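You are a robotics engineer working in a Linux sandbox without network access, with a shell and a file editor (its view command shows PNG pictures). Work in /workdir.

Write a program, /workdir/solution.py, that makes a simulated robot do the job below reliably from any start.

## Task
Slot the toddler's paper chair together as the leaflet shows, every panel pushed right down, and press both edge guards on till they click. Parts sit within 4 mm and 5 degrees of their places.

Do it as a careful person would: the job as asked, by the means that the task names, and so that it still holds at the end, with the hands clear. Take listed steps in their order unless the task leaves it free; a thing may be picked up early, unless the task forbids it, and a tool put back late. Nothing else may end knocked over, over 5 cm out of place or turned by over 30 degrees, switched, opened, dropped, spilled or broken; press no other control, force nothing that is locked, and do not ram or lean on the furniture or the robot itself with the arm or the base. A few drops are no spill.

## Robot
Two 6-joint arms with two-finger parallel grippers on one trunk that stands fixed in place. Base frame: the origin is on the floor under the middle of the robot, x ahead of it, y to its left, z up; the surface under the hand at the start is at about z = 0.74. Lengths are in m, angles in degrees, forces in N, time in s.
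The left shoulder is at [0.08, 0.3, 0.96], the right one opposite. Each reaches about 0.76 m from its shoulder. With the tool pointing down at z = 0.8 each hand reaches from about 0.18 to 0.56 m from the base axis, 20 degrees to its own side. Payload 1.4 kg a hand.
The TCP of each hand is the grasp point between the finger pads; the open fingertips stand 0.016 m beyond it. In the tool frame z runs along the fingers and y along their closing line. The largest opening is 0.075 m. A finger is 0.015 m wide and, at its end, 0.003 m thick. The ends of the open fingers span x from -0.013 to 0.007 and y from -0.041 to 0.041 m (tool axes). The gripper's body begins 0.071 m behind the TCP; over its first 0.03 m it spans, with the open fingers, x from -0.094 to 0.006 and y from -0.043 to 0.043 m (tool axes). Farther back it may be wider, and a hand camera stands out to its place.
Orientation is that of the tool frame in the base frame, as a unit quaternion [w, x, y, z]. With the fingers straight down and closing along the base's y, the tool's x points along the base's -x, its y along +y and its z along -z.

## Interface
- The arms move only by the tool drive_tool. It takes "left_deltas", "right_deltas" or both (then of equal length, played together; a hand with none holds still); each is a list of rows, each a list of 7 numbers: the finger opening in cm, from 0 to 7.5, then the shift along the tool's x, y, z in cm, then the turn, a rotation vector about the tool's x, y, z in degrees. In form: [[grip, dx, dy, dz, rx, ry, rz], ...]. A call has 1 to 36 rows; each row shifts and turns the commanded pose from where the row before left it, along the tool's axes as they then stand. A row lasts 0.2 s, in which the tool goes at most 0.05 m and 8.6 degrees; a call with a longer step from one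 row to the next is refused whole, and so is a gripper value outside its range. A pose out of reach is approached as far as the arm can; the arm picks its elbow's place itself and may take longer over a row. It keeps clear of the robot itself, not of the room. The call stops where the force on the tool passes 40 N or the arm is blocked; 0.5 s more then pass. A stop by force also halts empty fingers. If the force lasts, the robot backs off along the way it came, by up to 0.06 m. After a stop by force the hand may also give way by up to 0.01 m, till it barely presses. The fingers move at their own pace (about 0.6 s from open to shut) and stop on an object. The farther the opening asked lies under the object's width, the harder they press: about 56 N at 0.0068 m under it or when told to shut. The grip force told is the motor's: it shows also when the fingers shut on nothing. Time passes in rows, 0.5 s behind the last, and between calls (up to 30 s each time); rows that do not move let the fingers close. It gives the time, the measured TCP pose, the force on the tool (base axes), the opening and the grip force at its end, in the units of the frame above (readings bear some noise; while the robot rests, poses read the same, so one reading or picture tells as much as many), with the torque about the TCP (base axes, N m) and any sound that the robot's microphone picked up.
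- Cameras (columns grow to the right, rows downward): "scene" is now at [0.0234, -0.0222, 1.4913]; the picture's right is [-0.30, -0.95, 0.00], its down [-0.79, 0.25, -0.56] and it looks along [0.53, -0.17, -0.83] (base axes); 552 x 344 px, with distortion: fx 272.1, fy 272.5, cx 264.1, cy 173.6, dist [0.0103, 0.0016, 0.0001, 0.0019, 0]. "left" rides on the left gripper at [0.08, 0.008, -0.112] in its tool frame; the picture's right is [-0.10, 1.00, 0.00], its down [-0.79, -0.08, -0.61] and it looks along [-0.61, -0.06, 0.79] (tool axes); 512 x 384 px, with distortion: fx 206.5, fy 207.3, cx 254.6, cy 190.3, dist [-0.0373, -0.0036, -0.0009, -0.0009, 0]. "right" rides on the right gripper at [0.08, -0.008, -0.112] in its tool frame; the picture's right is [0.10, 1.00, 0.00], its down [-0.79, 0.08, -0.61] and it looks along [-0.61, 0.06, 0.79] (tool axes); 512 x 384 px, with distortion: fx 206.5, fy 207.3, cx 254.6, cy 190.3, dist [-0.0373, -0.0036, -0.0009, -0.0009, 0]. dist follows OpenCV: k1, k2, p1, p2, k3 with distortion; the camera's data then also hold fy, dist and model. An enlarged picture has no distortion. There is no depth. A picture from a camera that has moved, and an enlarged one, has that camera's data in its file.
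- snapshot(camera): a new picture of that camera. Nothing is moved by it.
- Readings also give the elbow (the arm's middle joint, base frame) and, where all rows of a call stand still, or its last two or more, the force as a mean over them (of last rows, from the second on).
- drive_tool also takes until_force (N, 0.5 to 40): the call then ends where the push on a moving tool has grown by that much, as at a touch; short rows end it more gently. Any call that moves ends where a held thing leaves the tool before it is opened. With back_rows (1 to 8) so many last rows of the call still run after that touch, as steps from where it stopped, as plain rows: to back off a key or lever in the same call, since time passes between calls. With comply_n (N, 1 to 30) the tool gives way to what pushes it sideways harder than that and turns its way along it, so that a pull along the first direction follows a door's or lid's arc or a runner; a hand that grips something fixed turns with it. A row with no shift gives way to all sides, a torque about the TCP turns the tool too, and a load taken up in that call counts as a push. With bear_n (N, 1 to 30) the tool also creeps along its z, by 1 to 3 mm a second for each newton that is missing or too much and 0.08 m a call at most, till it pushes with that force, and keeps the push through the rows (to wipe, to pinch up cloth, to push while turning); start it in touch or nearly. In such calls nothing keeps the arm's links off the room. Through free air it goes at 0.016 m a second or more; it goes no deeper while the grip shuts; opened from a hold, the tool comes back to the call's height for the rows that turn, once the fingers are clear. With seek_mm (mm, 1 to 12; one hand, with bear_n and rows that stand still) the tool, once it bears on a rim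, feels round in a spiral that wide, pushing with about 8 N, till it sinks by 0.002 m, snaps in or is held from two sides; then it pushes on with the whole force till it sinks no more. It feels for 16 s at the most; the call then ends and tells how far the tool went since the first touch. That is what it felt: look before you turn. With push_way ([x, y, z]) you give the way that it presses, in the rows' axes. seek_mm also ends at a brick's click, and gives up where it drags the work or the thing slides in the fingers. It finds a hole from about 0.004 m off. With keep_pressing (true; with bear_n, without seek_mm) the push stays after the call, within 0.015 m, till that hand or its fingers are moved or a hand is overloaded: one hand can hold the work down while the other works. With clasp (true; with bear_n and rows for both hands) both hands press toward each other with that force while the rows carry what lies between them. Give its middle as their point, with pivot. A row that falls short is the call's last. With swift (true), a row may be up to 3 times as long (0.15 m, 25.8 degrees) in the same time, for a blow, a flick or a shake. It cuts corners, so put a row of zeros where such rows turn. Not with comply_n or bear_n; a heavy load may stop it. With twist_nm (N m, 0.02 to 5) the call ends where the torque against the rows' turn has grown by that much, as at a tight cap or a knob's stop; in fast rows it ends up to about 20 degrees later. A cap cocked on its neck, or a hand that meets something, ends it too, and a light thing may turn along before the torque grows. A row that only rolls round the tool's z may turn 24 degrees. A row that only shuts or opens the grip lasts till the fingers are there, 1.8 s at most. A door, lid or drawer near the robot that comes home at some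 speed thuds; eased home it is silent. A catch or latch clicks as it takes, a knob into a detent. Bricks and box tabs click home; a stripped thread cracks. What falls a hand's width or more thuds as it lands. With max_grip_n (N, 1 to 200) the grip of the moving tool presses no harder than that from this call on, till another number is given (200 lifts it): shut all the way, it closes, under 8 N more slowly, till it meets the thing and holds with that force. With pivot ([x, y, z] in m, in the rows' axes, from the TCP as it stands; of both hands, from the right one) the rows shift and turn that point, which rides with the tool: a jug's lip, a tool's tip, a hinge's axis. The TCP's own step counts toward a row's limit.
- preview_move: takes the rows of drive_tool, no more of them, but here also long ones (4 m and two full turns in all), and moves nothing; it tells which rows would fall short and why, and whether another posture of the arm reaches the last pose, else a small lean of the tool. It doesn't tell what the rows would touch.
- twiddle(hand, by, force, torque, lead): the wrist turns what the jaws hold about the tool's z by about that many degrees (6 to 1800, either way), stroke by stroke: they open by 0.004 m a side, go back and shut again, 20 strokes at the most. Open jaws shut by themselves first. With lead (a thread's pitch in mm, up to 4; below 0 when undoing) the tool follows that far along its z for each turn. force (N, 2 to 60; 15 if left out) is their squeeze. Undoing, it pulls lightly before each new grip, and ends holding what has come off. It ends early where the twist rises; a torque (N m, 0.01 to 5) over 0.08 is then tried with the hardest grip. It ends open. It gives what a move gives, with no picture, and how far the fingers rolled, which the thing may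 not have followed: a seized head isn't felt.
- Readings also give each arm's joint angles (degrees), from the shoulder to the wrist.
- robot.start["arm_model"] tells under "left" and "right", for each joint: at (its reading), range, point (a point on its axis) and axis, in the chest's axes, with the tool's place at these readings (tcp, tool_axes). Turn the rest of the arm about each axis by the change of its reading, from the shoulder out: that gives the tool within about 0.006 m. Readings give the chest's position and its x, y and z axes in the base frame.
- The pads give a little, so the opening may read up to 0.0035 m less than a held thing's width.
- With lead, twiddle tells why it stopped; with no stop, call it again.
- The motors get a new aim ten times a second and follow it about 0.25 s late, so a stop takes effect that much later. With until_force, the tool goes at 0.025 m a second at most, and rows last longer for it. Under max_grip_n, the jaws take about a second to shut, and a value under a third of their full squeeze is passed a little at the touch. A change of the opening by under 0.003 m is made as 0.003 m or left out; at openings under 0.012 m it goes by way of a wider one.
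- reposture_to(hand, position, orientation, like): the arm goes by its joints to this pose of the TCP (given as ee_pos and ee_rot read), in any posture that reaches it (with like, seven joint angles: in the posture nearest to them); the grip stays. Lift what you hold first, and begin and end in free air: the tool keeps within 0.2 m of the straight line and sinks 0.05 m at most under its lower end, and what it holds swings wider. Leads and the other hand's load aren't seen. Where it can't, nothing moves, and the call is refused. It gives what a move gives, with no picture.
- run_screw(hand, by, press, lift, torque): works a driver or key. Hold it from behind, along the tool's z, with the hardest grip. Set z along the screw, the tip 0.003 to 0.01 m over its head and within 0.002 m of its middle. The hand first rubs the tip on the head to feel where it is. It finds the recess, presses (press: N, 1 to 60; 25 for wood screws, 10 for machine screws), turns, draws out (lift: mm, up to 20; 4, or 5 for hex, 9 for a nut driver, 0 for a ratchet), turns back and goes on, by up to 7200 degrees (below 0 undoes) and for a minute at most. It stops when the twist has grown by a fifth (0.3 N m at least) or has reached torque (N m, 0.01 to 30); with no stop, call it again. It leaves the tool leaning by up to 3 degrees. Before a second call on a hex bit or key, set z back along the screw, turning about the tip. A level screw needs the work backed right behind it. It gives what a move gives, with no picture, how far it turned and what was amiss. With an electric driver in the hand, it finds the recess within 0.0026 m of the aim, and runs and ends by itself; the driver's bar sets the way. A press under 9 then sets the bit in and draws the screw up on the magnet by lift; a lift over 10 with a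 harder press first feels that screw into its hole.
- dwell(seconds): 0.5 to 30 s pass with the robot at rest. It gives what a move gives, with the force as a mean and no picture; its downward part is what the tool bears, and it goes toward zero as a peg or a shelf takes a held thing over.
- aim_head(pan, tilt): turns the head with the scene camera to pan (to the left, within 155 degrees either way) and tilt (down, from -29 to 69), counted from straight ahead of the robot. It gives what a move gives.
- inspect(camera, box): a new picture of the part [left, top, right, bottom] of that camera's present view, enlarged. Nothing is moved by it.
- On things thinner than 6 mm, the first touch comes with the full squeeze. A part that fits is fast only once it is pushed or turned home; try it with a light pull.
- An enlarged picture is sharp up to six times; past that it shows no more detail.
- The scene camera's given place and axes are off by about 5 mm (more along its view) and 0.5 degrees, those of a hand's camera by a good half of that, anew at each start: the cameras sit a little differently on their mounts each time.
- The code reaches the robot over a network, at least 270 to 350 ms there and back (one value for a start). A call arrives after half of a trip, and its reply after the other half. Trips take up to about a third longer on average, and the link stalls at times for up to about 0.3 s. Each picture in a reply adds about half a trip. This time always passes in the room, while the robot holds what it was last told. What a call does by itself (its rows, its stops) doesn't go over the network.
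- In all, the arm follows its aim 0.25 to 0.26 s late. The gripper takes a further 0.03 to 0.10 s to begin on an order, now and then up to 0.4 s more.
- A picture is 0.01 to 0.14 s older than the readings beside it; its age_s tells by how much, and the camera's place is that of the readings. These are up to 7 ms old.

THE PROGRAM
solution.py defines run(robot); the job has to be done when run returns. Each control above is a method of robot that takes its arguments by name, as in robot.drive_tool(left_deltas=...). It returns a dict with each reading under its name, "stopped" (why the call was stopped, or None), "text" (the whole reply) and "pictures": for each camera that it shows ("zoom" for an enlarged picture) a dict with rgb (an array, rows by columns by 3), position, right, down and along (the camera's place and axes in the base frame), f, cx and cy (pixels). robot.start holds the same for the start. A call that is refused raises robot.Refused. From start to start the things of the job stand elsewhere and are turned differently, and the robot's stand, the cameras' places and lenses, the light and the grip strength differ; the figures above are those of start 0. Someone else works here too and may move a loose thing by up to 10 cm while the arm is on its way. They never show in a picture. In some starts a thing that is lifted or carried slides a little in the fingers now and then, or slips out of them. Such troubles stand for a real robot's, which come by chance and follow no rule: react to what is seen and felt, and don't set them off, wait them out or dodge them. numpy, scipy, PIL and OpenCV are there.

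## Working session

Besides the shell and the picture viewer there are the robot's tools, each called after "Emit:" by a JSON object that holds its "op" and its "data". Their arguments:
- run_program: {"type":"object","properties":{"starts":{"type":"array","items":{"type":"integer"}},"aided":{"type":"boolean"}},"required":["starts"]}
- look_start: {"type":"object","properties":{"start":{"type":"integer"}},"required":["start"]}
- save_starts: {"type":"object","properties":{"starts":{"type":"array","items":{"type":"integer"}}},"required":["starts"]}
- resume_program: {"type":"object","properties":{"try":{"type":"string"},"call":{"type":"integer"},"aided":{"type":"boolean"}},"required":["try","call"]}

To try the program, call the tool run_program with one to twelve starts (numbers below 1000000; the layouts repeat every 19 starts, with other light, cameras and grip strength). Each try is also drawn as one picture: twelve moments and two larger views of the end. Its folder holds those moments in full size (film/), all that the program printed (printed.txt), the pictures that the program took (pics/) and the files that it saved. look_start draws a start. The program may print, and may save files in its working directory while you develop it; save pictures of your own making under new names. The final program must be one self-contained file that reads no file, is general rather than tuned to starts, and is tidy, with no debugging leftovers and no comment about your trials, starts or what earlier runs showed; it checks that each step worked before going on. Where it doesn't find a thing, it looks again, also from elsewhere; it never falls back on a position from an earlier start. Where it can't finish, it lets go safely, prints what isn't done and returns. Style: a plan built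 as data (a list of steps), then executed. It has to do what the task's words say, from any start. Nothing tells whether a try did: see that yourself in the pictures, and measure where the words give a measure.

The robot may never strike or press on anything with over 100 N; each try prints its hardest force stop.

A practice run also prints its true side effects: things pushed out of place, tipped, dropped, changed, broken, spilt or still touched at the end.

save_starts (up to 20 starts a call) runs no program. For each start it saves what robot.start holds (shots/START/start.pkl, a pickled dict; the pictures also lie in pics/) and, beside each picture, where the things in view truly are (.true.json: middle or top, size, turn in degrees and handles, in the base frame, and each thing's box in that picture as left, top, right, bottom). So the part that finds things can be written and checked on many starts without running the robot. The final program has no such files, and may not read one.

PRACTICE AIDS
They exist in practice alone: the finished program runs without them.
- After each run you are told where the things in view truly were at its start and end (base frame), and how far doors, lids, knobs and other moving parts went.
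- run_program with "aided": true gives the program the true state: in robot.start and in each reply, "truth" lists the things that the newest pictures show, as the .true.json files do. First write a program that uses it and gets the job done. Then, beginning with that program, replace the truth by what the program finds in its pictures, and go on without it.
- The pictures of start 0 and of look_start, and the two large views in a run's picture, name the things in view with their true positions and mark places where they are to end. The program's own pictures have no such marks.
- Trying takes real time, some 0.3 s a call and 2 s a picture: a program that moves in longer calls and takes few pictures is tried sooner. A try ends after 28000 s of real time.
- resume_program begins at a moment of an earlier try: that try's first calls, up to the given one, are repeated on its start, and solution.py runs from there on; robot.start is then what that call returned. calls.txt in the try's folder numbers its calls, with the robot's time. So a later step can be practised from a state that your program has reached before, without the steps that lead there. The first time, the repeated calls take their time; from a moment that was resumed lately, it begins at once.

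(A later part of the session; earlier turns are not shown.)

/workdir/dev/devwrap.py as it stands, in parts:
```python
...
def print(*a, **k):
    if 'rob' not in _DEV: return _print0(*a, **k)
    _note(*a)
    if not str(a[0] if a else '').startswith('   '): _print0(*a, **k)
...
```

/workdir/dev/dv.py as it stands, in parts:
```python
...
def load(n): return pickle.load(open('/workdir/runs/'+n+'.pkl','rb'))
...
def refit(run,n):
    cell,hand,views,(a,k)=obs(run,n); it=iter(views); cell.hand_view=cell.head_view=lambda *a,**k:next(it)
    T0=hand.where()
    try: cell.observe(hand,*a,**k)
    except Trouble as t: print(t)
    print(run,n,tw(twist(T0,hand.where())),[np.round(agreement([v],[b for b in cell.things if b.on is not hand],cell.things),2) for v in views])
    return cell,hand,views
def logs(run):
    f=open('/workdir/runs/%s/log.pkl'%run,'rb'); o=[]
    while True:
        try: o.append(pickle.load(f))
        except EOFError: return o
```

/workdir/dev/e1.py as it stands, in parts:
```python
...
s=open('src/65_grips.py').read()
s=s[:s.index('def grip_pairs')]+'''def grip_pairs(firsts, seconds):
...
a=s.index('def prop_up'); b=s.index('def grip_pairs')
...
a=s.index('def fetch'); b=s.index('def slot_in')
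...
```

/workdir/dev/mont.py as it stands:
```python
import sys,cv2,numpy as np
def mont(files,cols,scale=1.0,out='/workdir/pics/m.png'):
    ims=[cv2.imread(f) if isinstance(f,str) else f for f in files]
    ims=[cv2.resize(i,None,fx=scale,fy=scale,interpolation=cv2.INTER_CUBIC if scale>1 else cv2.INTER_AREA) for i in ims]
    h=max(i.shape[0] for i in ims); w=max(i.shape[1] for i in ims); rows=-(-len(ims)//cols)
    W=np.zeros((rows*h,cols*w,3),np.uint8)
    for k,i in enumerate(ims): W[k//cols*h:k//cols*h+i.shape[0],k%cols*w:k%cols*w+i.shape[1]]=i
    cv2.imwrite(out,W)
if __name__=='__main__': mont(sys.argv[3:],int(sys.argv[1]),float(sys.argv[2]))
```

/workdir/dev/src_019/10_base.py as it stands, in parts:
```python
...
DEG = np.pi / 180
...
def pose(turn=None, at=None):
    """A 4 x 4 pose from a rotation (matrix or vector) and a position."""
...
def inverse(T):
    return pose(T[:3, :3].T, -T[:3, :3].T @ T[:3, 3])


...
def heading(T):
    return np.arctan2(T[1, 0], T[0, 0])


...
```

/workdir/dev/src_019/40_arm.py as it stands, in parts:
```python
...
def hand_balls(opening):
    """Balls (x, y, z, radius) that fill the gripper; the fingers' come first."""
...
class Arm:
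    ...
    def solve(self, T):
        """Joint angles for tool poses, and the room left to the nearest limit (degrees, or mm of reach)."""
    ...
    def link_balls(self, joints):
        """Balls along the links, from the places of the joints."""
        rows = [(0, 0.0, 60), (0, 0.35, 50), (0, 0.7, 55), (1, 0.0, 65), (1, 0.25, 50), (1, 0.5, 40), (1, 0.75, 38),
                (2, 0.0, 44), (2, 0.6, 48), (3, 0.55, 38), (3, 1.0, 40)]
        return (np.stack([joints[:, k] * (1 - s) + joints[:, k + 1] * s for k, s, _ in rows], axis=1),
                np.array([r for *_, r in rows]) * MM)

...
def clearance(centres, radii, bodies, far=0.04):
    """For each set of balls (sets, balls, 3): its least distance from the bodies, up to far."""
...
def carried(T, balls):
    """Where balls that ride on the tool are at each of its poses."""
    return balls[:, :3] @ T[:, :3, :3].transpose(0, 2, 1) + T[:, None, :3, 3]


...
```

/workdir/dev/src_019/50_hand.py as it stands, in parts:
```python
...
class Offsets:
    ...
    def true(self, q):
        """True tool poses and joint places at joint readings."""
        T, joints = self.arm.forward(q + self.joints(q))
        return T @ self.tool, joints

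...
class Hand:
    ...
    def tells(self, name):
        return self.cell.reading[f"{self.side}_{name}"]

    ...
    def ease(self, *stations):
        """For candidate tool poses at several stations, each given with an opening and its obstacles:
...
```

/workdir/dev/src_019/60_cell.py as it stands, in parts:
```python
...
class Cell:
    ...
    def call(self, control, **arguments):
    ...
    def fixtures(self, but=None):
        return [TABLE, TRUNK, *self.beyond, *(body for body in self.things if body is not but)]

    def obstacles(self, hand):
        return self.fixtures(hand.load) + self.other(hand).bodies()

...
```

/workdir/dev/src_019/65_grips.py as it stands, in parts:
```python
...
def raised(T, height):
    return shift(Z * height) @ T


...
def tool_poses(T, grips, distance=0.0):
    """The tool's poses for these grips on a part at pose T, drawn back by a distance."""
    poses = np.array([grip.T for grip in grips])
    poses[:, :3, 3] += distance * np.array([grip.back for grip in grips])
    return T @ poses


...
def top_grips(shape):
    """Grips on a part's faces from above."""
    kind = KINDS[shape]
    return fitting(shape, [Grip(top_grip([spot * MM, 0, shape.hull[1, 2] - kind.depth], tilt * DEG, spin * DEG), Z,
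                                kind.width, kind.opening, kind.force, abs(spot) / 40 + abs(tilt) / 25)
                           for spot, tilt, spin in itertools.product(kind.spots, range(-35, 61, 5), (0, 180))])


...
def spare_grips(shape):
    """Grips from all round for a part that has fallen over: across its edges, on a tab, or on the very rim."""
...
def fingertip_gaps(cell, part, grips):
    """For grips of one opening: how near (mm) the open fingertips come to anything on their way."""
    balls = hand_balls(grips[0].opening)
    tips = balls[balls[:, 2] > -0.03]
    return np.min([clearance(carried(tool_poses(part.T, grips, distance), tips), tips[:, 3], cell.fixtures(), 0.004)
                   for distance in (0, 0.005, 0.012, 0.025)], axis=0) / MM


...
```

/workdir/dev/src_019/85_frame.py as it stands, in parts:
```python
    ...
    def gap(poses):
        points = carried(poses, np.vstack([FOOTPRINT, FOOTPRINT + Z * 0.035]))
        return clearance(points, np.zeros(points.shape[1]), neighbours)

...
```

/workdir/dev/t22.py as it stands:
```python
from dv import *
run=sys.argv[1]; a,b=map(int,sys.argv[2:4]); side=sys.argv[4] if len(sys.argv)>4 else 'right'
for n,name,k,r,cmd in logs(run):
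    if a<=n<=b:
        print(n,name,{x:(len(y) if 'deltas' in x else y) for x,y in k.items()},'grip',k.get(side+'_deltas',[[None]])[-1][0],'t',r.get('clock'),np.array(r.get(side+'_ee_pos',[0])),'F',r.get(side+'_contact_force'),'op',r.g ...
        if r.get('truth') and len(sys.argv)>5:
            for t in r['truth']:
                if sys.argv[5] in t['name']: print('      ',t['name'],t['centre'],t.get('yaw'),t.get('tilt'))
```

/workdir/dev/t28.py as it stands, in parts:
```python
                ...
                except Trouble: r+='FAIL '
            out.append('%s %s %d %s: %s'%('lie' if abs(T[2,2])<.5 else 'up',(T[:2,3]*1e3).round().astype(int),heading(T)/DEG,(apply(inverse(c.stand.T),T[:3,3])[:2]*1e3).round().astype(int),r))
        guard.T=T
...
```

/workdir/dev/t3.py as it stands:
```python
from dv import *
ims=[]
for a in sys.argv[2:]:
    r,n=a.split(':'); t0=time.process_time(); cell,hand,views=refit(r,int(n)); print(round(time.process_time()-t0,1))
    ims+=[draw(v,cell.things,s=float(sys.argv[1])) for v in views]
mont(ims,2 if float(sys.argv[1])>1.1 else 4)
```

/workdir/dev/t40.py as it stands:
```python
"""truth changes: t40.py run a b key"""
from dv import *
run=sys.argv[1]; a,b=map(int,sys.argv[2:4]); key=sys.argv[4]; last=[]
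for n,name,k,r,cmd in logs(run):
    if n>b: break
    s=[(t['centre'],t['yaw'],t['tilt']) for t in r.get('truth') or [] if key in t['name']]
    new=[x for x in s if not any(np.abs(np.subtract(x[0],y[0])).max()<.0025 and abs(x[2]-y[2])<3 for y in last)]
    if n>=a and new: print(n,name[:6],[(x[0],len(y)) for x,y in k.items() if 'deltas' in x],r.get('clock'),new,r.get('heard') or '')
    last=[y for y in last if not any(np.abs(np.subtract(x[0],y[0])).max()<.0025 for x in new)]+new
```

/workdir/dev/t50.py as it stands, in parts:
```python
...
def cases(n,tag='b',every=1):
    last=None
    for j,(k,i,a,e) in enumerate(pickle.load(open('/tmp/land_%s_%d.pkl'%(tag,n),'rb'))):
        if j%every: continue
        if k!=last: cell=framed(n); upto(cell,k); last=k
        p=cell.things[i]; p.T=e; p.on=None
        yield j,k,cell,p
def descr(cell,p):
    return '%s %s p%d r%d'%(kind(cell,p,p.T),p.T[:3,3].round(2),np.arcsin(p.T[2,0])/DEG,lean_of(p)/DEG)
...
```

```bash
cd /workdir/dev; python3 t22.py 019_start36 832 838 left | cut -c1-220; python3 t22.py 019_start36 526 531 right | cut -c1-220; ls ../runs/019_start36 | head -30; ls ../runs/019_start36/obs8*; cat devwrap.py
```

```text
832 drive_tool {'left_deltas': 1, 'max_grip_n': 30} grip 0.0 t 1339.0 [0.422 0.285 0.922] F [-0.3, 0.2, 1.4] op 0.0514 29.2 None
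833 drive_tool {'left_deltas': 4} grip 0.0 t 1340.7 [0.426 0.286 1.018] F [0.8, -0.5, -0.7] op 0.0514 29.7 None
834 snapshot {'camera': 'left'} grip None t None [0] F None op None None None
835 inspect {'camera': 'scene', 'box': [105, 143, 235, 224]} grip None t None [0] F None op None None None
836 drive_tool {'left_deltas': 36} grip 0.0 t 1353.7 [0.411 0.018 1.069] F [1.3, -0.5, 0.7] op 0.0514 28.9 None
837 drive_tool {'left_deltas': 5} grip 0.0 t 1355.6 [0.374 0.039 1.069] F [-0.3, 0.5, -0.1] op 0.0514 29.0 None
838 snapshot {'camera': 'left'} grip None t None [0] F None op None None None
526 inspect {'camera': 'scene', 'box': [237, 158, 392, 254]} grip None t None [0] F None op None None None
527 drive_tool {'right_deltas': 22} grip 6.3 t 800.2 [ 0.204 -0.604  1.01 ] F [0.1, -0.2, 0.2] op 0.0629 0.1 None
528 drive_tool {'right_deltas': 15} grip 6.3 t 811.9 [ 0.468 -0.162  0.871] F [0.5, -1.5, 1.9] op 0.0627 0.1 None
529 snapshot {'camera': 'right'} grip None t None [0] F None op None None None
530 inspect {'camera': 'scene', 'box': [237, 157, 391, 253]} grip None t None [0] F None op None None None
531 drive_tool {'right_deltas': 2} grip 6.3 t 815.6 [ 0.469 -0.16   0.851] F [2.4, -2.7, 7.8] op 0.0624 0.1 None
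calls.txt
ck_0.pkl
ck_1.pkl
ck_10.pkl
ck_11.pkl
ck_12.pkl
ck_13.pkl
ck_2.pkl
ck_3.pkl
ck_4.pkl
ck_5.pkl
ck_6.pkl
ck_7.pkl
ck_8.pkl
ck_9.pkl
film
film.png
log.pkl
notes.txt
obs012.pkl
obs015.pkl
obs018.pkl
obs023.pkl
obs039.pkl
obs042.pkl
obs060.pkl
obs064.pkl
obs071.pkl
obs076.pkl
obs080.pkl
../runs/019_start36/obs801.pkl
../runs/019_start36/obs811.pkl
../runs/019_start36/obs821.pkl
../runs/019_start36/obs825.pkl
../runs/019_start36/obs828.pkl
../runs/019_start36/obs831.pkl
../runs/019_start36/obs835.pkl
../runs/019_start36/obs839.pkl
../runs/019_start36/obs850.pkl
../runs/019_start36/obs854.pkl
../runs/019_start36/obs857.pkl
../runs/019_start36/obs860.pkl
../runs/019_start36/obs871.pkl
../runs/019_start36/obs876.pkl
../runs/019_start36/obs888.pkl
../runs/019_start36/obs895.pkl

# ================================================================ DEV ONLY
import pickle as _pk, time as _tm, base64 as _b64, traceback as _tb, sys as _sys, types as _ty, io as _io
_SH = dict(FRAME=FRAME, BAR=BAR, RIB=RIB, SLAT=SLAT, CHANNEL=CHANNEL, GUARD=GUARD, STAND=STAND, CAMERA_BOOM=CAMERA_BOOM)
_CL = {k: v for k, v in list(globals().items()) if isinstance(v, type) and v.__module__ == Body.__module__}
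class _P(_pk.Pickler):
    def persistent_id(s, o):
        if isinstance(o, Shape):
            for k, v in _SH.items():
                if o is v: return 'S' + k
        if isinstance(o, type) and _CL.get(o.__name__) is o: return 'C' + o.__name__
        if isinstance(o, _Rob): return 'R'
    def reducer_override(s, o):
        if type(o) is View:
            d = {k: v for k, v in o.__dict__.items() if k not in ('maps', 'tones', 'rgb')}
            return _blank, (), dict(d, png=cv2.imencode('.png', o.rgb)[1].tobytes())
        return NotImplemented
def _blank(): return View.__new__(View)
def _set(s, d):
    s.__dict__.update(d); s.rgb = cv2.imdecode(np.frombuffer(s.__dict__.pop('png'), 'u1'), 1); s.maps = {}
    s.tones = cv2.GaussianBlur(np.log(s.rgb.astype(np.float32) + 12), (0, 0), 0.8)
View.__setstate__ = _set
_P.persistent_id0 = _P.persistent_id
_P.persistent_id = lambda s, o: 'B' if o is _blank else _P.persistent_id0(s, o)
def _dumps(o):
    f = _io.BytesIO(); _P(f, 4).dump(o); return f.getvalue()
def _loads(b, rob=None):
    u = _pk.Unpickler(_io.BytesIO(b))
    u.persistent_load = lambda k: _blank if k == 'B' else rob if k == 'R' else _SH[k[1:]] if k[0] == 'S' else _CL[k[1:]]
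    return u.load()
class _Rob:
    def __init__(s, robot):
        s.robot, s.start, s.Refused, s.n, s.truth, s.log = robot, robot.start, robot.Refused, 0, robot.start.get('truth'), open('log.pkl', 'ab')
        s.notes = open('notes.txt', 'a')
    def __getattr__(s, name):
        def f(**k):
            s.n += 1
            r = getattr(s.robot, name)(**k)
            if r.get('pictures') and r.get('truth'): s.truth = r['truth']
            c = _DEV.get('cell')
            _pk.dump((s.n, name, k, {a: b for a, b in r.items() if a != 'pictures'}, c and [h.command for h in c.hands]), s.log); s.log.flush()
            if r.get('stopped') or any(w in r.get('text', '').lower() for w in ('sound', 'click', 'thud', 'leant', 'out of reach', 'slid', 'left the', 'heard')) or 'now the measured' in r.get('text', ''):
                _note('call', s.n, name, [l[:200] for l in r['text'].split('\n') if not l.startswith(('left', 'right', 'chest', 'head', 'clock'))])
            return r
        return f
_DEV = {}
_print0 = print
def print(*a, **k):
    if 'rob' not in _DEV: return _print0(*a, **k)
    _note(*a)
    if not str(a[0] if a else '').startswith('   '): _print0(*a, **k)
def _note(*a):
    r = _DEV['rob']; r.notes.write(' '.join(map(str, a)) + '\n'); r.notes.flush()
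def _tw(v): return ' '.join('%.1f' % x for x in v * [1e3, 1e3, 1e3, 57.3, 57.3, 57.3])
_observe0 = Cell.observe
def _observe(s, hand, *a, **k):
    T0, H0, F0 = hand.where(), hand.hold, s.frame.T
    taken = []
    for m in ('hand_view', 'head_view'):
        def g(*a, m=m, **k):
            v = getattr(Cell, m)(s, *a, **k); taken.append(v)
            if m == 'head_view':
                keep = {x: s.__dict__.pop(x) for x in ('hand_view', 'head_view', 'wide')}; rd = s.reading; s.reading = _lite(rd)
                open('obs%03d.pkl' % s.robot.n, 'wb').write(_dumps((s, hand, taken, obs_args)))
                s.__dict__.update(keep); s.reading = rd
            return v
        setattr(s, m, g)
    obs_args = (a, k)
    try:
        return _observe0(s, hand, *a, **k)
    finally:
        del s.hand_view, s.head_view
        st = [b for b in s.things if b.on is not hand]
        ag = lambda v, b: '%.2f/%d' % agreement(v, b, s.things)
        fo = [hand.load] if hand.load else [a[3]] if len(a) > 3 else [p for p, _ in (a[1] if len(a) > 1 else k.get('loose', ()))]
        _note('obs', s.robot.n, hand.side[0], 'hand', _tw(twist(T0, hand.where())), '| hold', _tw(twist(inverse(H0), inverse(hand.hold))) if hand.load else '',
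              '| all', ag(taken[:-1], st), ag(taken[-1:], st), 'part', ag(taken[:-1], fo), ag(taken[-1:], fo), '| fr', _tw(twist(F0, s.frame.T))[:9])
Cell.observe = _observe
def _lite(r): return {k: v for k, v in r.items() if k != 'pictures'}
def _check(cell, tag):
    rd = cell.reading; cell.reading = _lite(rd)
    open('ck_%s.pkl' % tag, 'wb').write(_dumps(cell)); cell.reading = rd
    _note('== checkpoint', tag, 'call', cell.robot.n, 'clock', rd.get('clock'), _tm.strftime('%H:%M:%S'))
def _cell(robot):
    rob = _DEV['rob'] = _Rob(robot)
    if _CK:
        cs = [(_loads(_b64.b64decode(b), rob), n) for b, n in _CK]
        cell, rob.n = min(cs, key=lambda c: abs(c[0].reading['clock'] - robot.start['clock']) + 100 * sum(np.abs(np.subtract(c[0].reading[k], robot.start[k])).sum() for k in ('left_ee_pos', 'right_ee_pos')))
        cell.reading.update(robot.start)
    else:
        cell = Cell(rob)
    _DEV['cell'] = cell
    return cell
def _rel(cell):
    """truth of the parts in chair axes"""
    cell.head_view(); T = cell.robot.truth
    if not T: return
    f = [t for t in T if 'frame' in t['name']][0]; F = inverse(pose(Z * (f['yaw'] + 90) * DEG, [*f['centre'][:2], .74]))
    places = [s.place[:3, 3] * 1e3 for s in PLAN[1:-1]]; good = []; out = []
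    for t in T:
        if not any(k in t['name'] for k in ('bar', 'rib', 'chan', 'slat', 'guard')) or 'yaw' not in t: continue
        p = apply(F, t['centre']) * 1e3; d = min(np.linalg.norm(p - q) for q in places); a = (t['yaw'] - f['yaw'] + 45) % 90 - 45
        if d < 3.6 and abs(a) < 4 and t['tilt'] < 4: good.append(d)
        elif abs(p[1]) < 170 or t['tilt'] > 15: out.append('%s %s %d %d' % (t['name'][-6:], p.round().astype(int), a, t['tilt']))
    print('TRUE in place', len(good), 'worst %.1f' % max(good, default=0), '; off:', out)
def _layout(robot):
    f = [t for t in robot.start['truth'] if 'frame' in t['name']][0]['centre']
    L = [(.41,-.103),(.572,-.097),(.413,-.021),(.374,.083),(.441,-.021),(.481,.047),(.471,.028),(.448,-.05),(.421,.05),(.566,-.082),(.428,-.059),(.492,-.004),(.414,.015),(.48,.081),(.496,.012),(.475,-.088),(.493,.143),(.444,.027),(.431,.017)]
    return int(np.linalg.norm(np.array(L) - f[:2], axis=1).argmin())
_CK, _CKN = None, 0
```

```bash
cd /workdir/runs; cat 01[4-9]*/notes.txt | grep "^   channel \[" | awk '{n=split($0,a," "); split(a[n-1],s,"/"); split(a[n],e,"/"); if (s[1]>0.55 && s[1]<0.85) print s[1], s[2], e[1]}' | sort | uniq -c | sort -k2 | awk '{printf "%s:%s/%s,%s  ", $1,$2,$3,$4}'; echo; grep -c "^   channel \[" 01[4-9]*/notes.txt | awk -F: '{s+=$2} END {print s}'
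```

```text
1:0.56/111,0.15  1:0.56/124,0.43  1:0.57/115,0.39  1:0.58/98,0.41  1:0.59/112,0.42  1:0.62/119,0.46  1:0.73/164,0.88  1:0.78/162,0.70  1:0.78/162,0.72  1:0.78/165,0.80  1:0.79/162,0.72  1:0.79/162,0.78  1:0.79/164,0.80  1:0.79/164,0.88  1:0.79/165,0.85  1:0.79/165,0.88  1:0.80/162,0.78  1:0.80/162,0.82  1:0.80/164,0.65  1:0.80/164,0.82  3:0.80/164,0.85  1:0.81/100,0.50  1:0.81/162,0.85  1:0.81/163,0.80  1:0.81/164,0.68  1:0.81/164,0.88  1:0.81/164,0.90  1:0.81/165,0.85  1:0.81/165,0.88  1:0.82/109,0.41  1:0.82/160,0.88  1:0.82/163,0.80  1:0.82/164,0.82  2:0.82/164,0.85  5:0.82/164,0.88  1:0.82/165,0.55  1:0.82/165,0.57  1:0.82/98,0.53  1:0.83/101,0.59  2:0.83/109,0.50  3:0.83/109,0.53  1:0.83/161,0.65  1:0.83/164,0.93  1:0.83/165,0.60  1:0.83/165,0.62  1:0.83/99,0.50  1:0.83/99,0.56  1:0.84/100,0.59  1:0.84/109,0.56  1:0.84/110,0.53  1:0.84/165,0.60  3:0.84/165,0.62  1:0.84/99,0.56  
389
```

```bash
cd /workdir/dev; cat > t62.py <<'EOF'
"""clearance along an executed travel: t62.py run obs side call [call..]"""
from dv import *
run=sys.argv[1]; cell,hand,views=refit(run,int(sys.argv[2])); hand=getattr(cell,sys.argv[3]); calls=list(map(int,sys.argv[4:]))
L={n:(name,k,r,cmd) for n,name,k,r,cmd in logs(run)}
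rows=[x for c in calls for x in L[c][1][hand.side+'_deltas']]
T=L[calls[-1]][3][cell.hands.index(hand)]; Ts=[T]
for r in rows[::-1]:
    T=T@inverse(pose(np.array(r[4:])*DEG,np.array(r[1:4])/100)); Ts.append(T)
Ts=np.array(Ts[::-1]); q=hand.arm.solve(Ts)[0]; Tt,J=hand.offsets.true(q)
hb=hand_balls(max(hand.opening,hand.tells('opening'))); links,radii=hand.arm.link_balls(J)
for k in range(len(q)):
    o=[]
    for nm,c,r in [('hand',carried(Tt[k:k+1],hb),hb[:,3]),('links',links[k:k+1],radii)]+([('load',carried(Tt[k:k+1]@hand.hold,hand.load.shape.balls),hand.load.shape.balls[:,3])] if hand.load else []):
        d=[(clearance(c,r,[b],.1)[0],b.name) for b in cell.obstacles(hand)]; o.append('%s %d %s'%(nm,min(d)[0]*1e3,min(d)[1]))
    print(k,(q[k]/DEG).round().astype(int),Tt[k,:3,3].round(3),' | '.join(o))
print(cell.frame.T[:3,3],heading(cell.frame.T)/DEG)
EOF
python3 t62.py 019_start36 835 left 836 837; python3 t62.py 019_start36 526 right 528 | tail -8
```

```text
019_start36 835 -0.2 -0.5 1.1 -0.3 -0.3 -0.1 [array([  0.8, 309. ]), array([  0.78, 327.  ])]
0 [-18  17  87  77  58  84] [0.418 0.283 1.013] hand 29 frame | links 38 trunk | load 20 frame
1 [-17  15  88  75  57  83] [0.417 0.275 1.022] hand 26 frame | links 38 trunk | load 23 frame
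2 [-15  11  89  73  56  80] [0.415 0.259 1.039] hand 33 frame | links 38 trunk | load 36 frame
3 [-13   7  91  70  54  78] [0.41  0.243 1.057] hand 48 frame | links 38 trunk | load 53 frame
4 [-11   4  92  67  53  75] [0.404 0.227 1.074] hand 51 frame | links 38 trunk | load 56 frame
5 [-8  0 94 64 52 73] [0.396 0.212 1.091] hand 60 frame | links 38 trunk | load 61 frame
6 [-6 -4 95 62 51 70] [0.386 0.197 1.107] hand 73 frame | links 38 trunk | load 77 frame
7 [-4 -8 96 59 49 68] [0.375 0.184 1.123] hand 93 frame | links 38 trunk | load 100 beyond
8 [-1 -2 94 53 43 72] [0.398 0.155 1.128] hand 75 frame | links 38 trunk | load 99 frame
9 [ 2  4 92 47 37 76] [0.418 0.124 1.129] hand 60 frame | links 38 trunk | load 100 beyond
10 [ 6 10 90 41 32 80] [0.432 0.093 1.127] hand 47 frame | links 38 trunk | load 100 beyond
11 [ 9 15 88 35 26 84] [0.441 0.063 1.122] hand 57 frame | links 38 trunk | load 75 frame
12 [12 21 86 29 20 89] [0.445 0.035 1.114] hand 46 frame | links 38 trunk | load 44 frame
13 [13 22 86 27 20 84] [0.44  0.024 1.111] hand 47 frame | links 38 trunk | load 43 frame
14 [14 21 87 26 21 78] [0.432 0.02  1.109] hand 47 frame | links 38 trunk | load 50 frame
15 [15 20 88 25 22 71] [0.425 0.015 1.106] hand 49 frame | links 38 trunk | load 58 frame
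16 [16 19 89 24 23 65] [0.419 0.011 1.103] hand 54 frame | links 38 trunk | load 65 frame
17 [17 18 89 23 24 58] [0.414 0.007 1.1  ] hand 55 frame | links 38 trunk | load 69 frame
18 [18 17 90 22 26 51] [0.409 0.003 1.097] hand 50 frame | links 38 trunk | load 72 frame
19 [19 16 91 21 27 45] [ 0.405 -0.     1.094] hand 46 frame | links 38 trunk | load 74 frame
20 [20 15 92 20 28 38] [ 0.402 -0.004  1.092] hand 44 frame | links 38 trunk | load 77 frame
21 [21 14 93 19 29 31] [ 0.4   -0.007  1.089] hand 44 frame | links 38 trunk | load 80 frame
22 [22 13 93 18 30 25] [ 0.398 -0.01   1.087] hand 48 frame | links 38 trunk | load 64 channel
23 [23 12 94 17 31 18] [ 0.396 -0.013  1.086] hand 55 frame | links 38 trunk | load 48 channel
24 [24 11 96 14 32 12] [ 0.398 -0.013  1.081] hand 60 frame | links 38 trunk | load 42 channel
25 [24 10 99 11 32  6] [ 0.401 -0.012  1.075] hand 65 frame | links 38 trunk | load 38 channel
26 [ 24   9 102   7  32   0] [ 0.404 -0.01   1.07 ] hand 69 frame | links 38 trunk | load 36 channel
27 [ 24   8 105   3  33  -6] [ 0.407 -0.009  1.066] hand 72 frame | links 38 trunk | load 37 channel
28 [ 24   7 108  -1  33 -13] [ 0.41  -0.007  1.062] hand 75 frame | links 38 trunk | load 37 channel
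29 [ 24   6 111  -5  33 -19] [ 0.412 -0.006  1.06 ] hand 77 frame | links 38 trunk | load 39 channel
30 [ 24   5 113  -9  33 -25] [ 0.414 -0.004  1.058] hand 65 green slat | links 38 trunk | load 40 channel
31 [ 24   4 116 -13  34 -31] [ 0.415 -0.002  1.058] hand 53 green slat | links 38 trunk | load 41 channel
32 [ 24   3 119 -17  34 -37] [ 0.416 -0.     1.058] hand 44 green slat | links 38 trunk | load 36 green slat
33 [ 24   2 122 -21  34 -43] [0.415 0.002 1.059] hand 39 green slat | links 38 trunk | load 34 green slat
34 [ 24   1 125 -25  34 -49] [0.415 0.005 1.06 ] hand 37 green slat | links 38 trunk | load 35 green slat
35 [ 24   0 128 -29  35 -55] [0.413 0.008 1.062] hand 39 green slat | links 38 trunk | load 35 green slat
36 [ 24  -1 132 -34  35 -61] [0.41  0.013 1.063] hand 43 green slat | links 38 trunk | load 31 green slat
37 [ 23  -2 135 -39  34 -67] [0.405 0.019 1.065] hand 49 green slat | links 38 trunk | load 33 green slat
38 [ 23  -4 139 -43  35 -73] [0.398 0.025 1.065] hand 59 green slat | links 38 trunk | load 39 frame
39 [ 24  -6 143 -46  36 -81] [0.387 0.029 1.064] hand 70 green slat | links 38 trunk | load 36 frame
40 [ 24  -7 147 -49  37 -88] [0.376 0.033 1.063] hand 83 green slat | links 38 trunk | load 36 frame
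41 [ 25  -8 149 -51  37 -92] [0.37  0.035 1.062] hand 89 green slat | links 38 trunk | load 37 frame
[0.4   0.127 0.74 ] 8.893474559639733
9 [-9 27 84 57 97  9] [ 0.452 -0.375  0.919] hand 36 beyond | links 38 trunk
10 [-3 29 84 55 97 10] [ 0.464 -0.335  0.908] hand 27 beyond | links 38 trunk
11 [ 3 31 83 54 98 11] [ 0.471 -0.295  0.897] hand 23 beyond | links 38 trunk
12 [ 8 32 83 52 99 12] [ 0.473 -0.254  0.886] hand 25 beyond | links 29 beyond
13 [14 34 83 51 99 13] [ 0.471 -0.213  0.874] hand 31 beyond | links 22 beyond
14 [ 20  36  83  50 100  14] [ 0.465 -0.172  0.863] hand 32 channel | links 30 beyond
15 [ 23  37  83  49 101  15] [ 0.46  -0.152  0.857] hand 10 channel | links 37 frame
[0.41  0.063 0.739] 14.501462992584337
```

```bash
cd /workdir/dev; cat t61.py; python3 t61.py | cut -c1-200 | tail -50
```

```text
from dv import *
for d in sorted(glob.glob('/workdir/runs/01[2-9]_*')):
    run=d.split('/')[-1]
    try: L=logs(run)
    except Exception: continue
    last={}
    for n,name,k,r,cmd in L:
        if name!='drive_tool': continue
        for side in('left','right'):
            rows=np.array(k.get(side+'_deltas',[]))
            if not len(rows): continue
            T=np.eye(4); lead=[]
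            for x in rows: T=T@pose(np.radians(x[4:]),x[1:4]/100); lead.append((np.linalg.norm(T[:3,3]),np.linalg.norm(turn_of(T))/DEG))
            lead=np.array(lead); st=r.get('stopped') or ''
            if 'block' in st or (lead[:,0].max()>.17 and lead[-1,0]<.03 and last.get(side) and np.linalg.norm(np.subtract(last[side]['pos'],r[side+'_ee_pos']))<.04):
                print(run,n,side[0],len(rows),'peak row',lead[:,0].argmax()+1,'lead %.3f %.0f'%tuple(lead.max(0)),'dt %.1f'%(r['clock']-last['t']),st[:6] and st[11:14]+st.split(':')[1][:28],r.get('heard') or '','moved',((np.array(r[side+'_ee_pos'])-last[side]['pos'])*1e3).round(),'F',r[side+'_contact_force'])
        for side in('left','right'): last[side]=dict(pos=r[side+'_ee_pos'])
        last['t']=r['clock']
012_start5 57 r 3 peak row 3 lead 0.044 8 dt 3.5 row the arm was blocked; the co  moved [1. 3. 5.] F [0.1, 0.2, -0.3]
012_start5 59 r 7 peak row 7 lead 0.192 34 dt 4.3 row the arm was blocked; the co  moved [-0. -1. -1.] F [-0.1, -1.4, 1.3]
014_start41 694 l 2 peak row 2 lead 0.022 5 dt 2.0 row the arm was blocked (hand o  moved [ 4. -1.  9.] F [-0.2, 0.8, -0.6]
014_start41 695 l 8 peak row 8 lead 0.145 30 dt 2.9 row the arm was blocked (hand o  moved [ 1. -1.  1.] F [1.2, 0.1, 0.6]
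014_start41 696 l 11 peak row 11 lead 0.181 38 dt 3.6 row the arm was blocked (hand o  moved [-1. -2. -5.] F [-0.4, 0.5, 2.3]
014_start41 697 l 14 peak row 14 lead 0.215 47 dt 4.2 row the arm was blocked (hand o  moved [ 4. -3.  6.] F [-0.7, 1.5, 0.0]
015_start45 617 r 19 peak row 9 lead 0.188 42 dt 4.7  snap moved [-1.  0. -1.] F [0.6, 0.2, 0.8]
015_start45 618 r 21 peak row 10 lead 0.227 53 dt 5.1   moved [ 0.  0. -0.] F [0.4, 0.3, 3.5]
017_start81 764 l 17 peak row 7 lead 0.172 37 dt 4.4  snap moved [-2.  1.  0.] F [1.2, 0.0, 0.1]
017_start89 623 r 17 peak row 9 lead 0.216 43 dt 4.4  snap moved [-3. -2. -1.] F [2.8, 0.6, 0.0]
017_start89 685 l 17 peak row 7 lead 0.185 39 dt 4.3  snap moved [-0. -0. -2.] F [-1.6, -0.3, -1.8]
018_start101 852 r 17 peak row 8 lead 0.196 40 dt 4.2  snap moved [ 0. -1. -1.] F [1.0, 0.5, 2.0]
018_start97 748 r 17 peak row 7 lead 0.177 38 dt 4.2   moved [ 0. -1. -1.] F [-2.3, -0.4, -0.7]
018_start97 749 r 21 peak row 9 lead 0.224 50 dt 3.2 row the arm was blocked; the co snap moved [ 4.  3. -2.] F [1.0, 0.2, 0.9]
018_start97 867 l 21 peak row 9 lead 0.197 45 dt 5.1   moved [-0.  0. -5.] F [-0.8, 1.0, -0.4]
018_start97 868 l 25 peak row 12 lead 0.238 57 dt 3.2 row the arm was blocked; the co  moved [ 9. -7.  4.] F [0.9, 0.7, 1.2]
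018_start97 869 l 27 peak row 12 lead 0.286 71 dt 3.0 row the force on the tool passe  moved [ 1. -3.  2.] F [0.5, -0.6, 2.7]
019_start30 888 r 19 peak row 8 lead 0.222 45 dt 7.4   moved [1. 0. 3.] F [0.4, 0.4, 0.2]
019_start30 892 r 21 peak row 10 lead 0.268 58 dt 5.3 row the arm was blocked; the co snap moved [ 5.  0. -6.] F [-2.9, -0.8, 3.3]
019_start30 975 l 19 peak row 8 lead 0.213 45 dt 7.0   moved [-1. -1.  0.] F [2.3, -0.3, 0.3]
019_start30 979 l 21 peak row 9 lead 0.259 57 dt 5.3 row the arm was blocked; the co snap moved [ 6. -4. -3.] F [-3.3, 0.9, 5.2]
019_start31 866 r 19 peak row 8 lead 0.183 40 dt 7.2  snap moved [ 0. -2. -2.] F [0.8, 0.4, -0.5]
019_start31 954 l 19 peak row 8 lead 0.192 42 dt 7.1   moved [-1. -1. -0.] F [1.2, -0.6, 1.2]
019_start31 958 l 21 peak row 9 lead 0.237 53 dt 5.4 row the arm was blocked; the co  moved [12. -4.  7.] F [0.4, -0.6, 1.3]
019_start37 930 r 19 peak row 8 lead 0.209 43 dt 7.3  snap moved [-3.  1. -4.] F [-1.6, -1.0, -1.9]
019_start37 1032 l 19 peak row 9 lead 0.180 40 dt 6.8  snap moved [-1. -1. -2.] F [1.0, 0.0, 0.7]
```

```bash
cd /workdir/dev; cat t50.py; wc -l /tmp/cov_a.txt /tmp/cov_b.txt; cut -c1-170 /tmp/cov_a.txt | head -70
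```

```text
"""pick-up coverage on landing poses: t50.py layouts..."""
from t46 import *
def cases(n,tag='b',every=1):
    last=None
    for j,(k,i,a,e) in enumerate(pickle.load(open('/tmp/land_%s_%d.pkl'%(tag,n),'rb'))):
        if j%every: continue
        if k!=last: cell=framed(n); upto(cell,k); last=k
        p=cell.things[i]; p.T=e; p.on=None
        yield j,k,cell,p
def descr(cell,p):
    return '%s %s p%d r%d'%(kind(cell,p,p.T),p.T[:3,3].round(2),np.arcsin(p.T[2,0])/DEG,lean_of(p)/DEG)
if __name__=='__main__':
    tot=collections.Counter(); bad=[]; t0=time.time()
    for n in map(int,sys.argv[2:]):
        for j,k,cell,p in cases(n,every=int(sys.argv[1])):
            g=top_grips(p.shape)+spare_grips(p.shape); c=[len(takeable(cell,h,p,g)) for h in cell.hands]; nm=p.name.split()[-1]
            tot[nm,sum(c)>0]+=1
            if not sum(c): bad.append((n,j)); print(n,j,p.name,descr(cell,p))
    print(sorted(tot.items()),round(time.time()-t0)); pickle.dump(bad,open('/tmp/bad_%s.pkl'%sys.argv[2],'wb'))
  18 /tmp/cov_a.txt
  15 /tmp/cov_b.txt
  33 total
0 1 rear bar table low level lean [0.39 0.08 0.78] p0 r70
0 6 rear bar stand low level lean [0.48 0.08 0.78] p-4 r68
0 8 rear bar stand low level lean [0.51 0.08 0.78] p-8 r68
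0 9 rear bar table low level flat [0.86 0.22 0.74] p0 r89
0 25 channel table low level down [ 0.33 -0.27  0.77] p0 r-180
0 27 channel table low level up [ 0.32 -0.27  0.77] p0 r0
1 6 front bar table low level flat [0.18 0.09 0.74] p0 r89
2 18 left rib table low level flat [0.32 0.12 0.74] p0 r90
2 23 channel table low level down [ 0.7  -0.22  0.77] p0 r-177
3 8 front bar stand low level flat [0.28 0.32 0.76] p2 r101
3 19 right rib frame low level flat [0.35 0.07 0.74] p0 r-89
3 31 green slat stand low level lean [0.37 0.51 0.78] p0 r-56
5 32 red slat table low level flat [0.32 0.23 0.74] p0 r89
5 34 red slat table low level flat [0.34 0.22 0.74] p0 r90
6 0 rear bar table low level lean [0.45 0.18 0.76] p0 r107
6 1 rear bar table low level lean [0.45 0.18 0.76] p0 r107
6 37 green slat table low level flat [0.21 0.18 0.75] p-2 r-90
[(('bar', False), 8), (('bar', True), 62), (('channel', False), 3), (('channel', True), 67), (('rib', False), 2), (('rib', True), 68), (('slat', False), 4), (('slat', Tru
```

```bash
cd /workdir/dev; cat t46.py | head -60; cut -c1-120 /tmp/cov_b.txt; ls /tmp/bad_* /tmp/land_b_* | head -30
```

```text
"""landing poses after slips on the way: t46.py tag layouts... -> /tmp/land_TAG_N.pkl"""
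from t44 import *
import drop
def upto(cell,k):
    ch=sorted([b for b in cell.things if b.shape is CHANNEL],key=lambda b:-b.T[1,3])
    for s in PLAN[1:k]:
        p=ch.pop(0) if s.part=='channel' else cell.named(s.part); p.T=cell.frame.T@s.place; p.on=cell.frame
class Stop(Exception): pass
def path_of(n,k):
    cell=framed(n); upto(cell,k); trace=[]; play=Hand.play; state={}
    def spy(h,postures,**o):
        if h.load:
            if 'part' not in state: state['part']=h.load; trace.append(h.load.T)
            trace.extend(h.offsets.true(np.atleast_2d(postures))[0]@h.hold)
            if len(trace)>16: raise Stop
        return play(h,postures,**o)
    Hand.play=spy
    try:
        with contextlib.redirect_stdout(io.StringIO()): PLAN[k].do(cell,PLAN[k].part,PLAN[k].place)
    except Stop: pass
    Hand.play=play
    return cell,state['part'],np.array(trace)
def kind(cell,part,T):
    p=apply(inverse(cell.frame.T),T[:3,3])*1e3; s=apply(inverse(cell.stand.T),T[:3,3])*1e3; low=(apply(T,part.shape.corners)[:,2].min()-.74)*1e3
    where='frame' if abs(p[1])<120 and abs(p[0])<150 else 'stand' if abs(s[1])<140 and abs(s[0])<155 else 'table'
    pitch=abs(np.arcsin(T[2,0]))/DEG; roll=abs(np.arctan2(T[2,1],T[2,2]))/DEG; r=min(roll,180-roll)
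    return '%s %s %s %s'%(where,'low' if low<32 else 'mid' if low<110 else 'high','pitched' if pitch>12 else 'level',('up' if roll<90 else 'down') if r<12 else 'flat' if r>78 else 'lean')
if __name__=='__main__':
  for n in map(int,sys.argv[2:]):
    out=[]; rng=np.random.default_rng(n)
    for k in (1+n%2,3+n%3,6+n%4,10+n%3):
        cell,part,tr=path_of(n,k); N=10
        u=np.r_[rng.uniform(2,4,2),rng.uniform(6,13,N-2)].clip(0,len(tr)-1.01); i=u.astype(int)
        T=np.array([moved(tr[a],twist(tr[a],tr[a+1])*(b-a)) for a,b in zip(i,u)])
        v=(tr[i+1,:3,3]-tr[i,:3,3])/.2*(u>4)[:,None]+rng.normal(size=(N,3))*.03
        w=np.array([Rotation.from_matrix(tr[a+1,:3,:3]@tr[a,:3,:3].T).as_rotvec()/.2 for a in i])+rng.normal(size=(N,3))*.5
        F=drop.field([b for b in [TABLE,*cell.things] if b is not part],[0,-.9,.72],[.95,.9,1.12]); t=time.time()
        E,sp=drop.drop(F,part.shape,T,v,w)
        out+=[(k,cell.things.index(part),a,b) for a,b in zip(T,E)]
        print(n,part.name,'top %.2f'%tr[:,2,3].max(),round(time.time()-t),dict(collections.Counter(kind(cell,part,e) for e in E)),flush=True)
    pickle.dump(out,open('/tmp/land_%s_%d.pkl'%(sys.argv[1],n),'wb'))
7 34 yellow slat table low level flat [0.17 0.31 0.74] p0 r89
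7 37 yellow slat table low level up [0.39 0.09 0.77] p0 r10
8 5 rear bar stand low level lean [0.3  0.23 0.76] p2 r106
8 9 rear bar table low level lean [0.34 0.21 0.76] p0 r-71
8 35 red slat table low level flat [0.45 0.2  0.74] p0 r90
9 22 channel table low level flat [ 0.58 -0.27  0.76] p0 r-90
9 31 green slat stand low level flat [0.52 0.32 0.77] p0 r-90
10 36 yellow slat stand low level lean [0.25 0.17 0.77] p0 r-132
12 0 rear bar table low level lean [0.38 0.18 0.76] p0 r113
12 3 rear bar stand low level lean [0.33 0.2  0.76] p2 r107
12 5 rear bar table low level flat [0.32 0.2  0.76] p5 r-79
12 7 rear bar table low level lean [0.34 0.18 0.76] p2 r104
12 26 channel table low level up [ 0.3  -0.16  0.77] p0 r0
13 36 yellow slat table low level flat [0.4  0.24 0.74] p0 r-89
[(('bar', False), 6), (('bar', True), 64), (('channel', False), 2), (('channel', True), 68), (('rib', True), 70), (('sla
/tmp/bad_0.pkl
/tmp/bad_1.pkl
/tmp/bad_7.pkl
/tmp/land_b_0.pkl
/tmp/land_b_1.pkl
/tmp/land_b_10.pkl
/tmp/land_b_11.pkl
/tmp/land_b_12.pkl
/tmp/land_b_13.pkl
/tmp/land_b_2.pkl
/tmp/land_b_3.pkl
/tmp/land_b_4.pkl
/tmp/land_b_5.pkl
/tmp/land_b_6.pkl
/tmp/land_b_7.pkl
/tmp/land_b_8.pkl
/tmp/land_b_9.pkl
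```

```bash
cd /workdir/dev; cat > t63.py <<'EOF'
from t50 import *
bad=[tuple(map(int,l.split()[:2])) for f in 'ab' for l in open('/tmp/cov_%s.txt'%f) if l[0]!='[']
def table(cell,hand,part,grips):
    obstacles,E,G=cell.fixtures(part),[],[]
    for opening,group in itertools.groupby(grips,lambda g:g.opening):
        some=list(group); poses=tool_poses(part.T,some)
        E+=list(hand.ease((poses,opening,obstacles),(tool_poses(part.T,some,.065),opening,obstacles),(raised(poses,.1),opening,[]))); G+=list(fingertip_gaps(cell,part,some))
    return np.c_[E,G]
for n in sorted({b[0] for b in bad})[int(sys.argv[1])::2]:
    for j,k,cell,p in cases(n):
        if (n,j) not in bad: continue
        g=top_grips(p.shape)+spare_grips(p.shape); t=np.vstack([table(cell,h,p,g) for h in cell.hands]); e,gap=t.T
        mx=lambda a:a.max() if len(a) else -99
        print(n,j,p.name,descr(cell,p),'| e %.0f gap %.1f |'%(mx(e[gap>-.7]),mx(gap[e>3])),((e>0)&(gap>-.7)).sum(),((e>0)&(gap>-2)).sum(),((e>-2.5)&(gap>-3)).sum(),flush=True)
EOF
(python3 t63.py 0 > /tmp/a.txt &  python3 t63.py 1 > /tmp/b.txt; wait); cat /tmp/a.txt /tmp/b.txt
```

```text
0 1 rear bar table low level lean [0.39 0.08 0.78] p0 r70 | e -1 gap -6.7 | 0 0 2
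0 6 rear bar stand low level lean [0.48 0.08 0.78] p-4 r68 | e 1 gap -99.0 | 1 1 3
0 8 rear bar stand low level lean [0.51 0.08 0.78] p-8 r68 | e 2 gap -99.0 | 2 2 3
0 9 rear bar table low level flat [0.86 0.22 0.74] p0 r89 | e -74 gap -99.0 | 0 0 0
0 25 channel table low level down [ 0.33 -0.27  0.77] p0 r-180 | e -1 gap -99.0 | 0 0 11
0 27 channel table low level up [ 0.32 -0.27  0.77] p0 r0 | e -2 gap -99.0 | 0 0 6
2 18 left rib table low level flat [0.32 0.12 0.74] p0 r90 | e 1 gap -99.0 | 1 1 4
2 23 channel table low level down [ 0.7  -0.22  0.77] p0 r-177 | e -61 gap -99.0 | 0 0 0
5 32 red slat table low level flat [0.32 0.23 0.74] p0 r89 | e -13 gap -99.0 | 0 0 0
5 34 red slat table low level flat [0.34 0.22 0.74] p0 r90 | e -10 gap -99.0 | 0 0 0
7 34 yellow slat table low level flat [0.17 0.31 0.74] p0 r89 | e -8 gap -1.9 | 0 1 1
7 37 yellow slat table low level up [0.39 0.09 0.77] p0 r10 | e -3 gap -99.0 | 0 0 0
9 22 channel table low level flat [ 0.58 -0.27  0.76] p0 r-90 | e -2 gap -99.0 | 0 0 4
9 31 green slat stand low level flat [0.52 0.32 0.77] p0 r-90 | e -6 gap -0.9 | 0 3 3
12 0 rear bar table low level lean [0.38 0.18 0.76] p0 r113 | e 3 gap -99.0 | 3 3 3
12 3 rear bar stand low level lean [0.33 0.2  0.76] p2 r107 | e -2 gap -99.0 | 0 0 1
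12 5 rear bar table low level flat [0.32 0.2  0.76] p5 r-79 | e 1 gap -99.0 | 2 2 5
12 7 rear bar table low level lean [0.34 0.18 0.76] p2 r104 | e -1 gap -99.0 | 0 0 3
12 26 channel table low level up [ 0.3  -0.16  0.77] p0 r0 | e -3 gap -99.0 | 0 0 2
1 6 front bar table low level flat [0.18 0.09 0.74] p0 r89 | e -4 gap -1.3 | 0 1 1
3 8 front bar stand low level flat [0.28 0.32 0.76] p2 r101 | e 1 gap -99.0 | 1 1 2
3 19 right rib frame low level flat [0.35 0.07 0.74] p0 r-89 | e -6 gap -99.0 | 0 0 0
3 31 green slat stand low level lean [0.37 0.51 0.78] p0 r-56 | e -10 gap -1.9 | 0 3 5
6 0 rear bar table low level lean [0.45 0.18 0.76] p0 r107 | e 1 gap -99.0 | 2 2 2
6 1 rear bar table low level lean [0.45 0.18 0.76] p0 r107 | e 1 gap -99.0 | 2 2 2
6 37 green slat table low level flat [0.21 0.18 0.75] p-2 r-90 | e 3 gap -99.0 | 1 1 3
8 5 rear bar stand low level lean [0.3  0.23 0.76] p2 r106 | e -1 gap -99.0 | 0 0 3
8 9 rear bar table low level lean [0.34 0.21 0.76] p0 r-71 | e 2 gap -99.0 | 4 4 9
8 35 red slat table low level flat [0.45 0.2  0.74] p0 r90 | e -2 gap -1.3 | 0 3 5
10 36 yellow slat stand low level lean [0.25 0.17 0.77] p0 r-132 | e -6 gap -1.4 | 0 1 1
13 36 yellow slat table low level flat [0.4  0.24 0.74] p0 r-89 | e -22 gap -99.0 | 0 0 0
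```

```bash
cd /workdir/runs/019_start37; grep -v "lowered\|watch \|guesses\|measured\|^   channel \[" notes.txt | grep -B6 -A4 "did not close" | cut -c1-200
```

```text
   fallen front bar 42 0.58/260 [0.534 0.209 0.836] -46 [-0.28 -0.39 -0.88]
obs 97 r hand 2.7 8.6 -3.7 -1.9 -2.0 2.5 | hold  | all 0.70/705 0.78/1475 part 0.00/0 0.00/0 | fr 0.2 0.4 0
   meeting left 45 -60 [ 0.46 -0.12  1.12] first [-146.   -2.  -40.] [0.94 0.34 0.  ] 6 15.9 second [16.  0. 31.] [ 0.5   0.   -0.87] True 40
obs 101 l hand 12.2 -14.0 5.0 -0.3 0.8 -0.4 | hold  | all 0.73/802 0.73/762 part 0.53/136 0.58/126 | fr -0.4 -0.4
obs 105 l hand 0.8 -0.5 -0.2 -0.0 -0.0 -0.2 | hold  | all 0.73/775 0.73/752 part 0.54/136 0.58/126 | fr 0.1 0.0 -
obs 109 l hand 2.0 -1.0 0.4 -0.3 -0.1 -0.3 | hold  | all 0.73/653 0.73/680 part 0.55/137 0.58/105 | fr -0.0 -0.0
front bar: the left hand did not close on the front bar
   glimpsed front bar 5 [0.518 0.21  0.834]
obs 125 l hand -1.5 -0.9 -0.4 0.0 -0.1 -0.0 | hold  | all 0.61/804 0.70/813 part 0.00/0 0.00/0 | fr -0.6 -0.4
   fallen front bar 112 0.84/259 [0.57  0.172 0.821] -46 [-0.28  0.39  0.88]
   meeting left 0 -90 [0.3  0.   0.97] first [-90.   0.  31.] [ 0.87  0.   -0.5 ] 6 4.6 second [16.  0. 31.] [-0.5   0.   -0.87] True 39
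--
call 426 drive_tool ['heard: thud']
channel: the channel slipped out of the right hand
   grip right 12 0 30 0
obs 438 r hand 0.9 1.8 -2.1 0.2 0.2 0.1 | hold  | all 0.68/366 0.80/398 part 0.42/52 0.79/149 | fr -0.2 0.1 
obs 442 r hand -0.3 0.8 0.6 -0.1 -0.1 -0.3 | hold  | all 0.74/324 0.75/378 part 0.43/53 0.67/148 | fr 0.0 -0.1 
obs 447 r hand 0.1 0.4 0.4 -0.0 -0.0 -0.2 | hold  | all 0.73/207 0.75/340 part 0.47/57 0.72/128 | fr -0.1 0.0 
channel: the right hand did not close on the channel
   grip right 12 0 30 0
obs 460 r hand 0.8 -1.4 -1.0 0.2 0.1 0.3 | hold  | all 0.69/341 0.80/396 part 0.45/53 0.79/148 | fr -0.3 0.1 
obs 463 r hand -0.3 1.1 0.4 -0.2 -0.0 -0.3 | hold  | all 0.75/319 0.77/379 part 0.43/53 0.67/148 | fr 0.1 -0.1 
obs 468 r hand 0.1 -0.4 0.1 0.0 -0.1 0.0 | hold  | all 0.74/209 0.76/338 part 0.47/57 0.72/127 | fr -0.1 0.0 
channel: the right hand did not close on the channel
   grip right 12 0 30 0
obs 481 r hand -1.3 -4.0 -2.1 0.3 -0.2 0.4 | hold  | all 0.83/215 0.85/426 part 1.00/51 0.93/133 | fr -0.4 1.2 
obs 486 r hand -0.2 -0.6 -0.3 -0.0 0.1 0.0 | hold  | all 0.80/215 0.86/421 part 0.94/54 0.93/128 | fr 0.0 -0.0 
obs 490 r hand 0.1 -1.0 -0.7 0.1 -0.0 -0.0 | hold  | all 0.90/190 0.86/403 part 1.00/57 0.94/110 | fr 0.0 -0.1 
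```

```bash
cd /workdir/dev; python3 t40.py 019_start37 415 500 channel | cut -c1-200; sed -n '/call 426/,/obs 481/p' ../runs/019_start37/notes.txt | grep "^   channel"; python3 t3.py 1.5 019_start37:442; python3 t40.py 019_start37 80 126 bar | cut -c1-200
```

```text
422 drive_ [('r', 1)] 649.8 [([0.451, -0.366, 0.776], -4.0, 0)] 
423 drive_ [('r', 4)] 651.5 [([0.449, -0.366, 0.872], -4.0, 1)] 
426 drive_ [('r', 7)] 657.4 [([0.462, -0.32, 0.773], 21.0, 90)] thud
491 drive_ [('r', 1)] 750.4 [([0.394, -0.437, 0.776], 175.0, 0)] 
492 drive_ [('r', 4)] 752.1 [([0.394, -0.436, 0.872], 175.0, 1)] 
495 drive_ [('r', 14)] 758.5 [([0.4, 0.021, 0.955], -88.0, 0)] 
498 drive_ [('r', 2)] 761.3 [([0.408, 0.025, 0.936], -88.0, 1)] 
499 drive_ [('r', 1)] 762.4 [([0.412, 0.024, 0.934], -88.0, 1)] 
   channel [ 0.394 -0.436  0.774] 0.92/165 0.82/40
   channel [ 0.459 -0.32   0.777] 0.81/164 0.68/40
   channel [ 0.393 -0.436  0.774] 0.92/165 0.80/40
   channel [ 0.46  -0.321  0.777] 0.80/164 0.65/40
   channel [ 0.393 -0.436  0.774] 0.92/165 0.82/40
   channel [ 0.461 -0.322  0.774] 0.85/307 0.76/41
019_start37 442 -0.3 0.8 0.6 -0.1 -0.1 -0.3 [array([  0.74, 324.  ]), array([  0.75, 378.  ])]
0.9
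```

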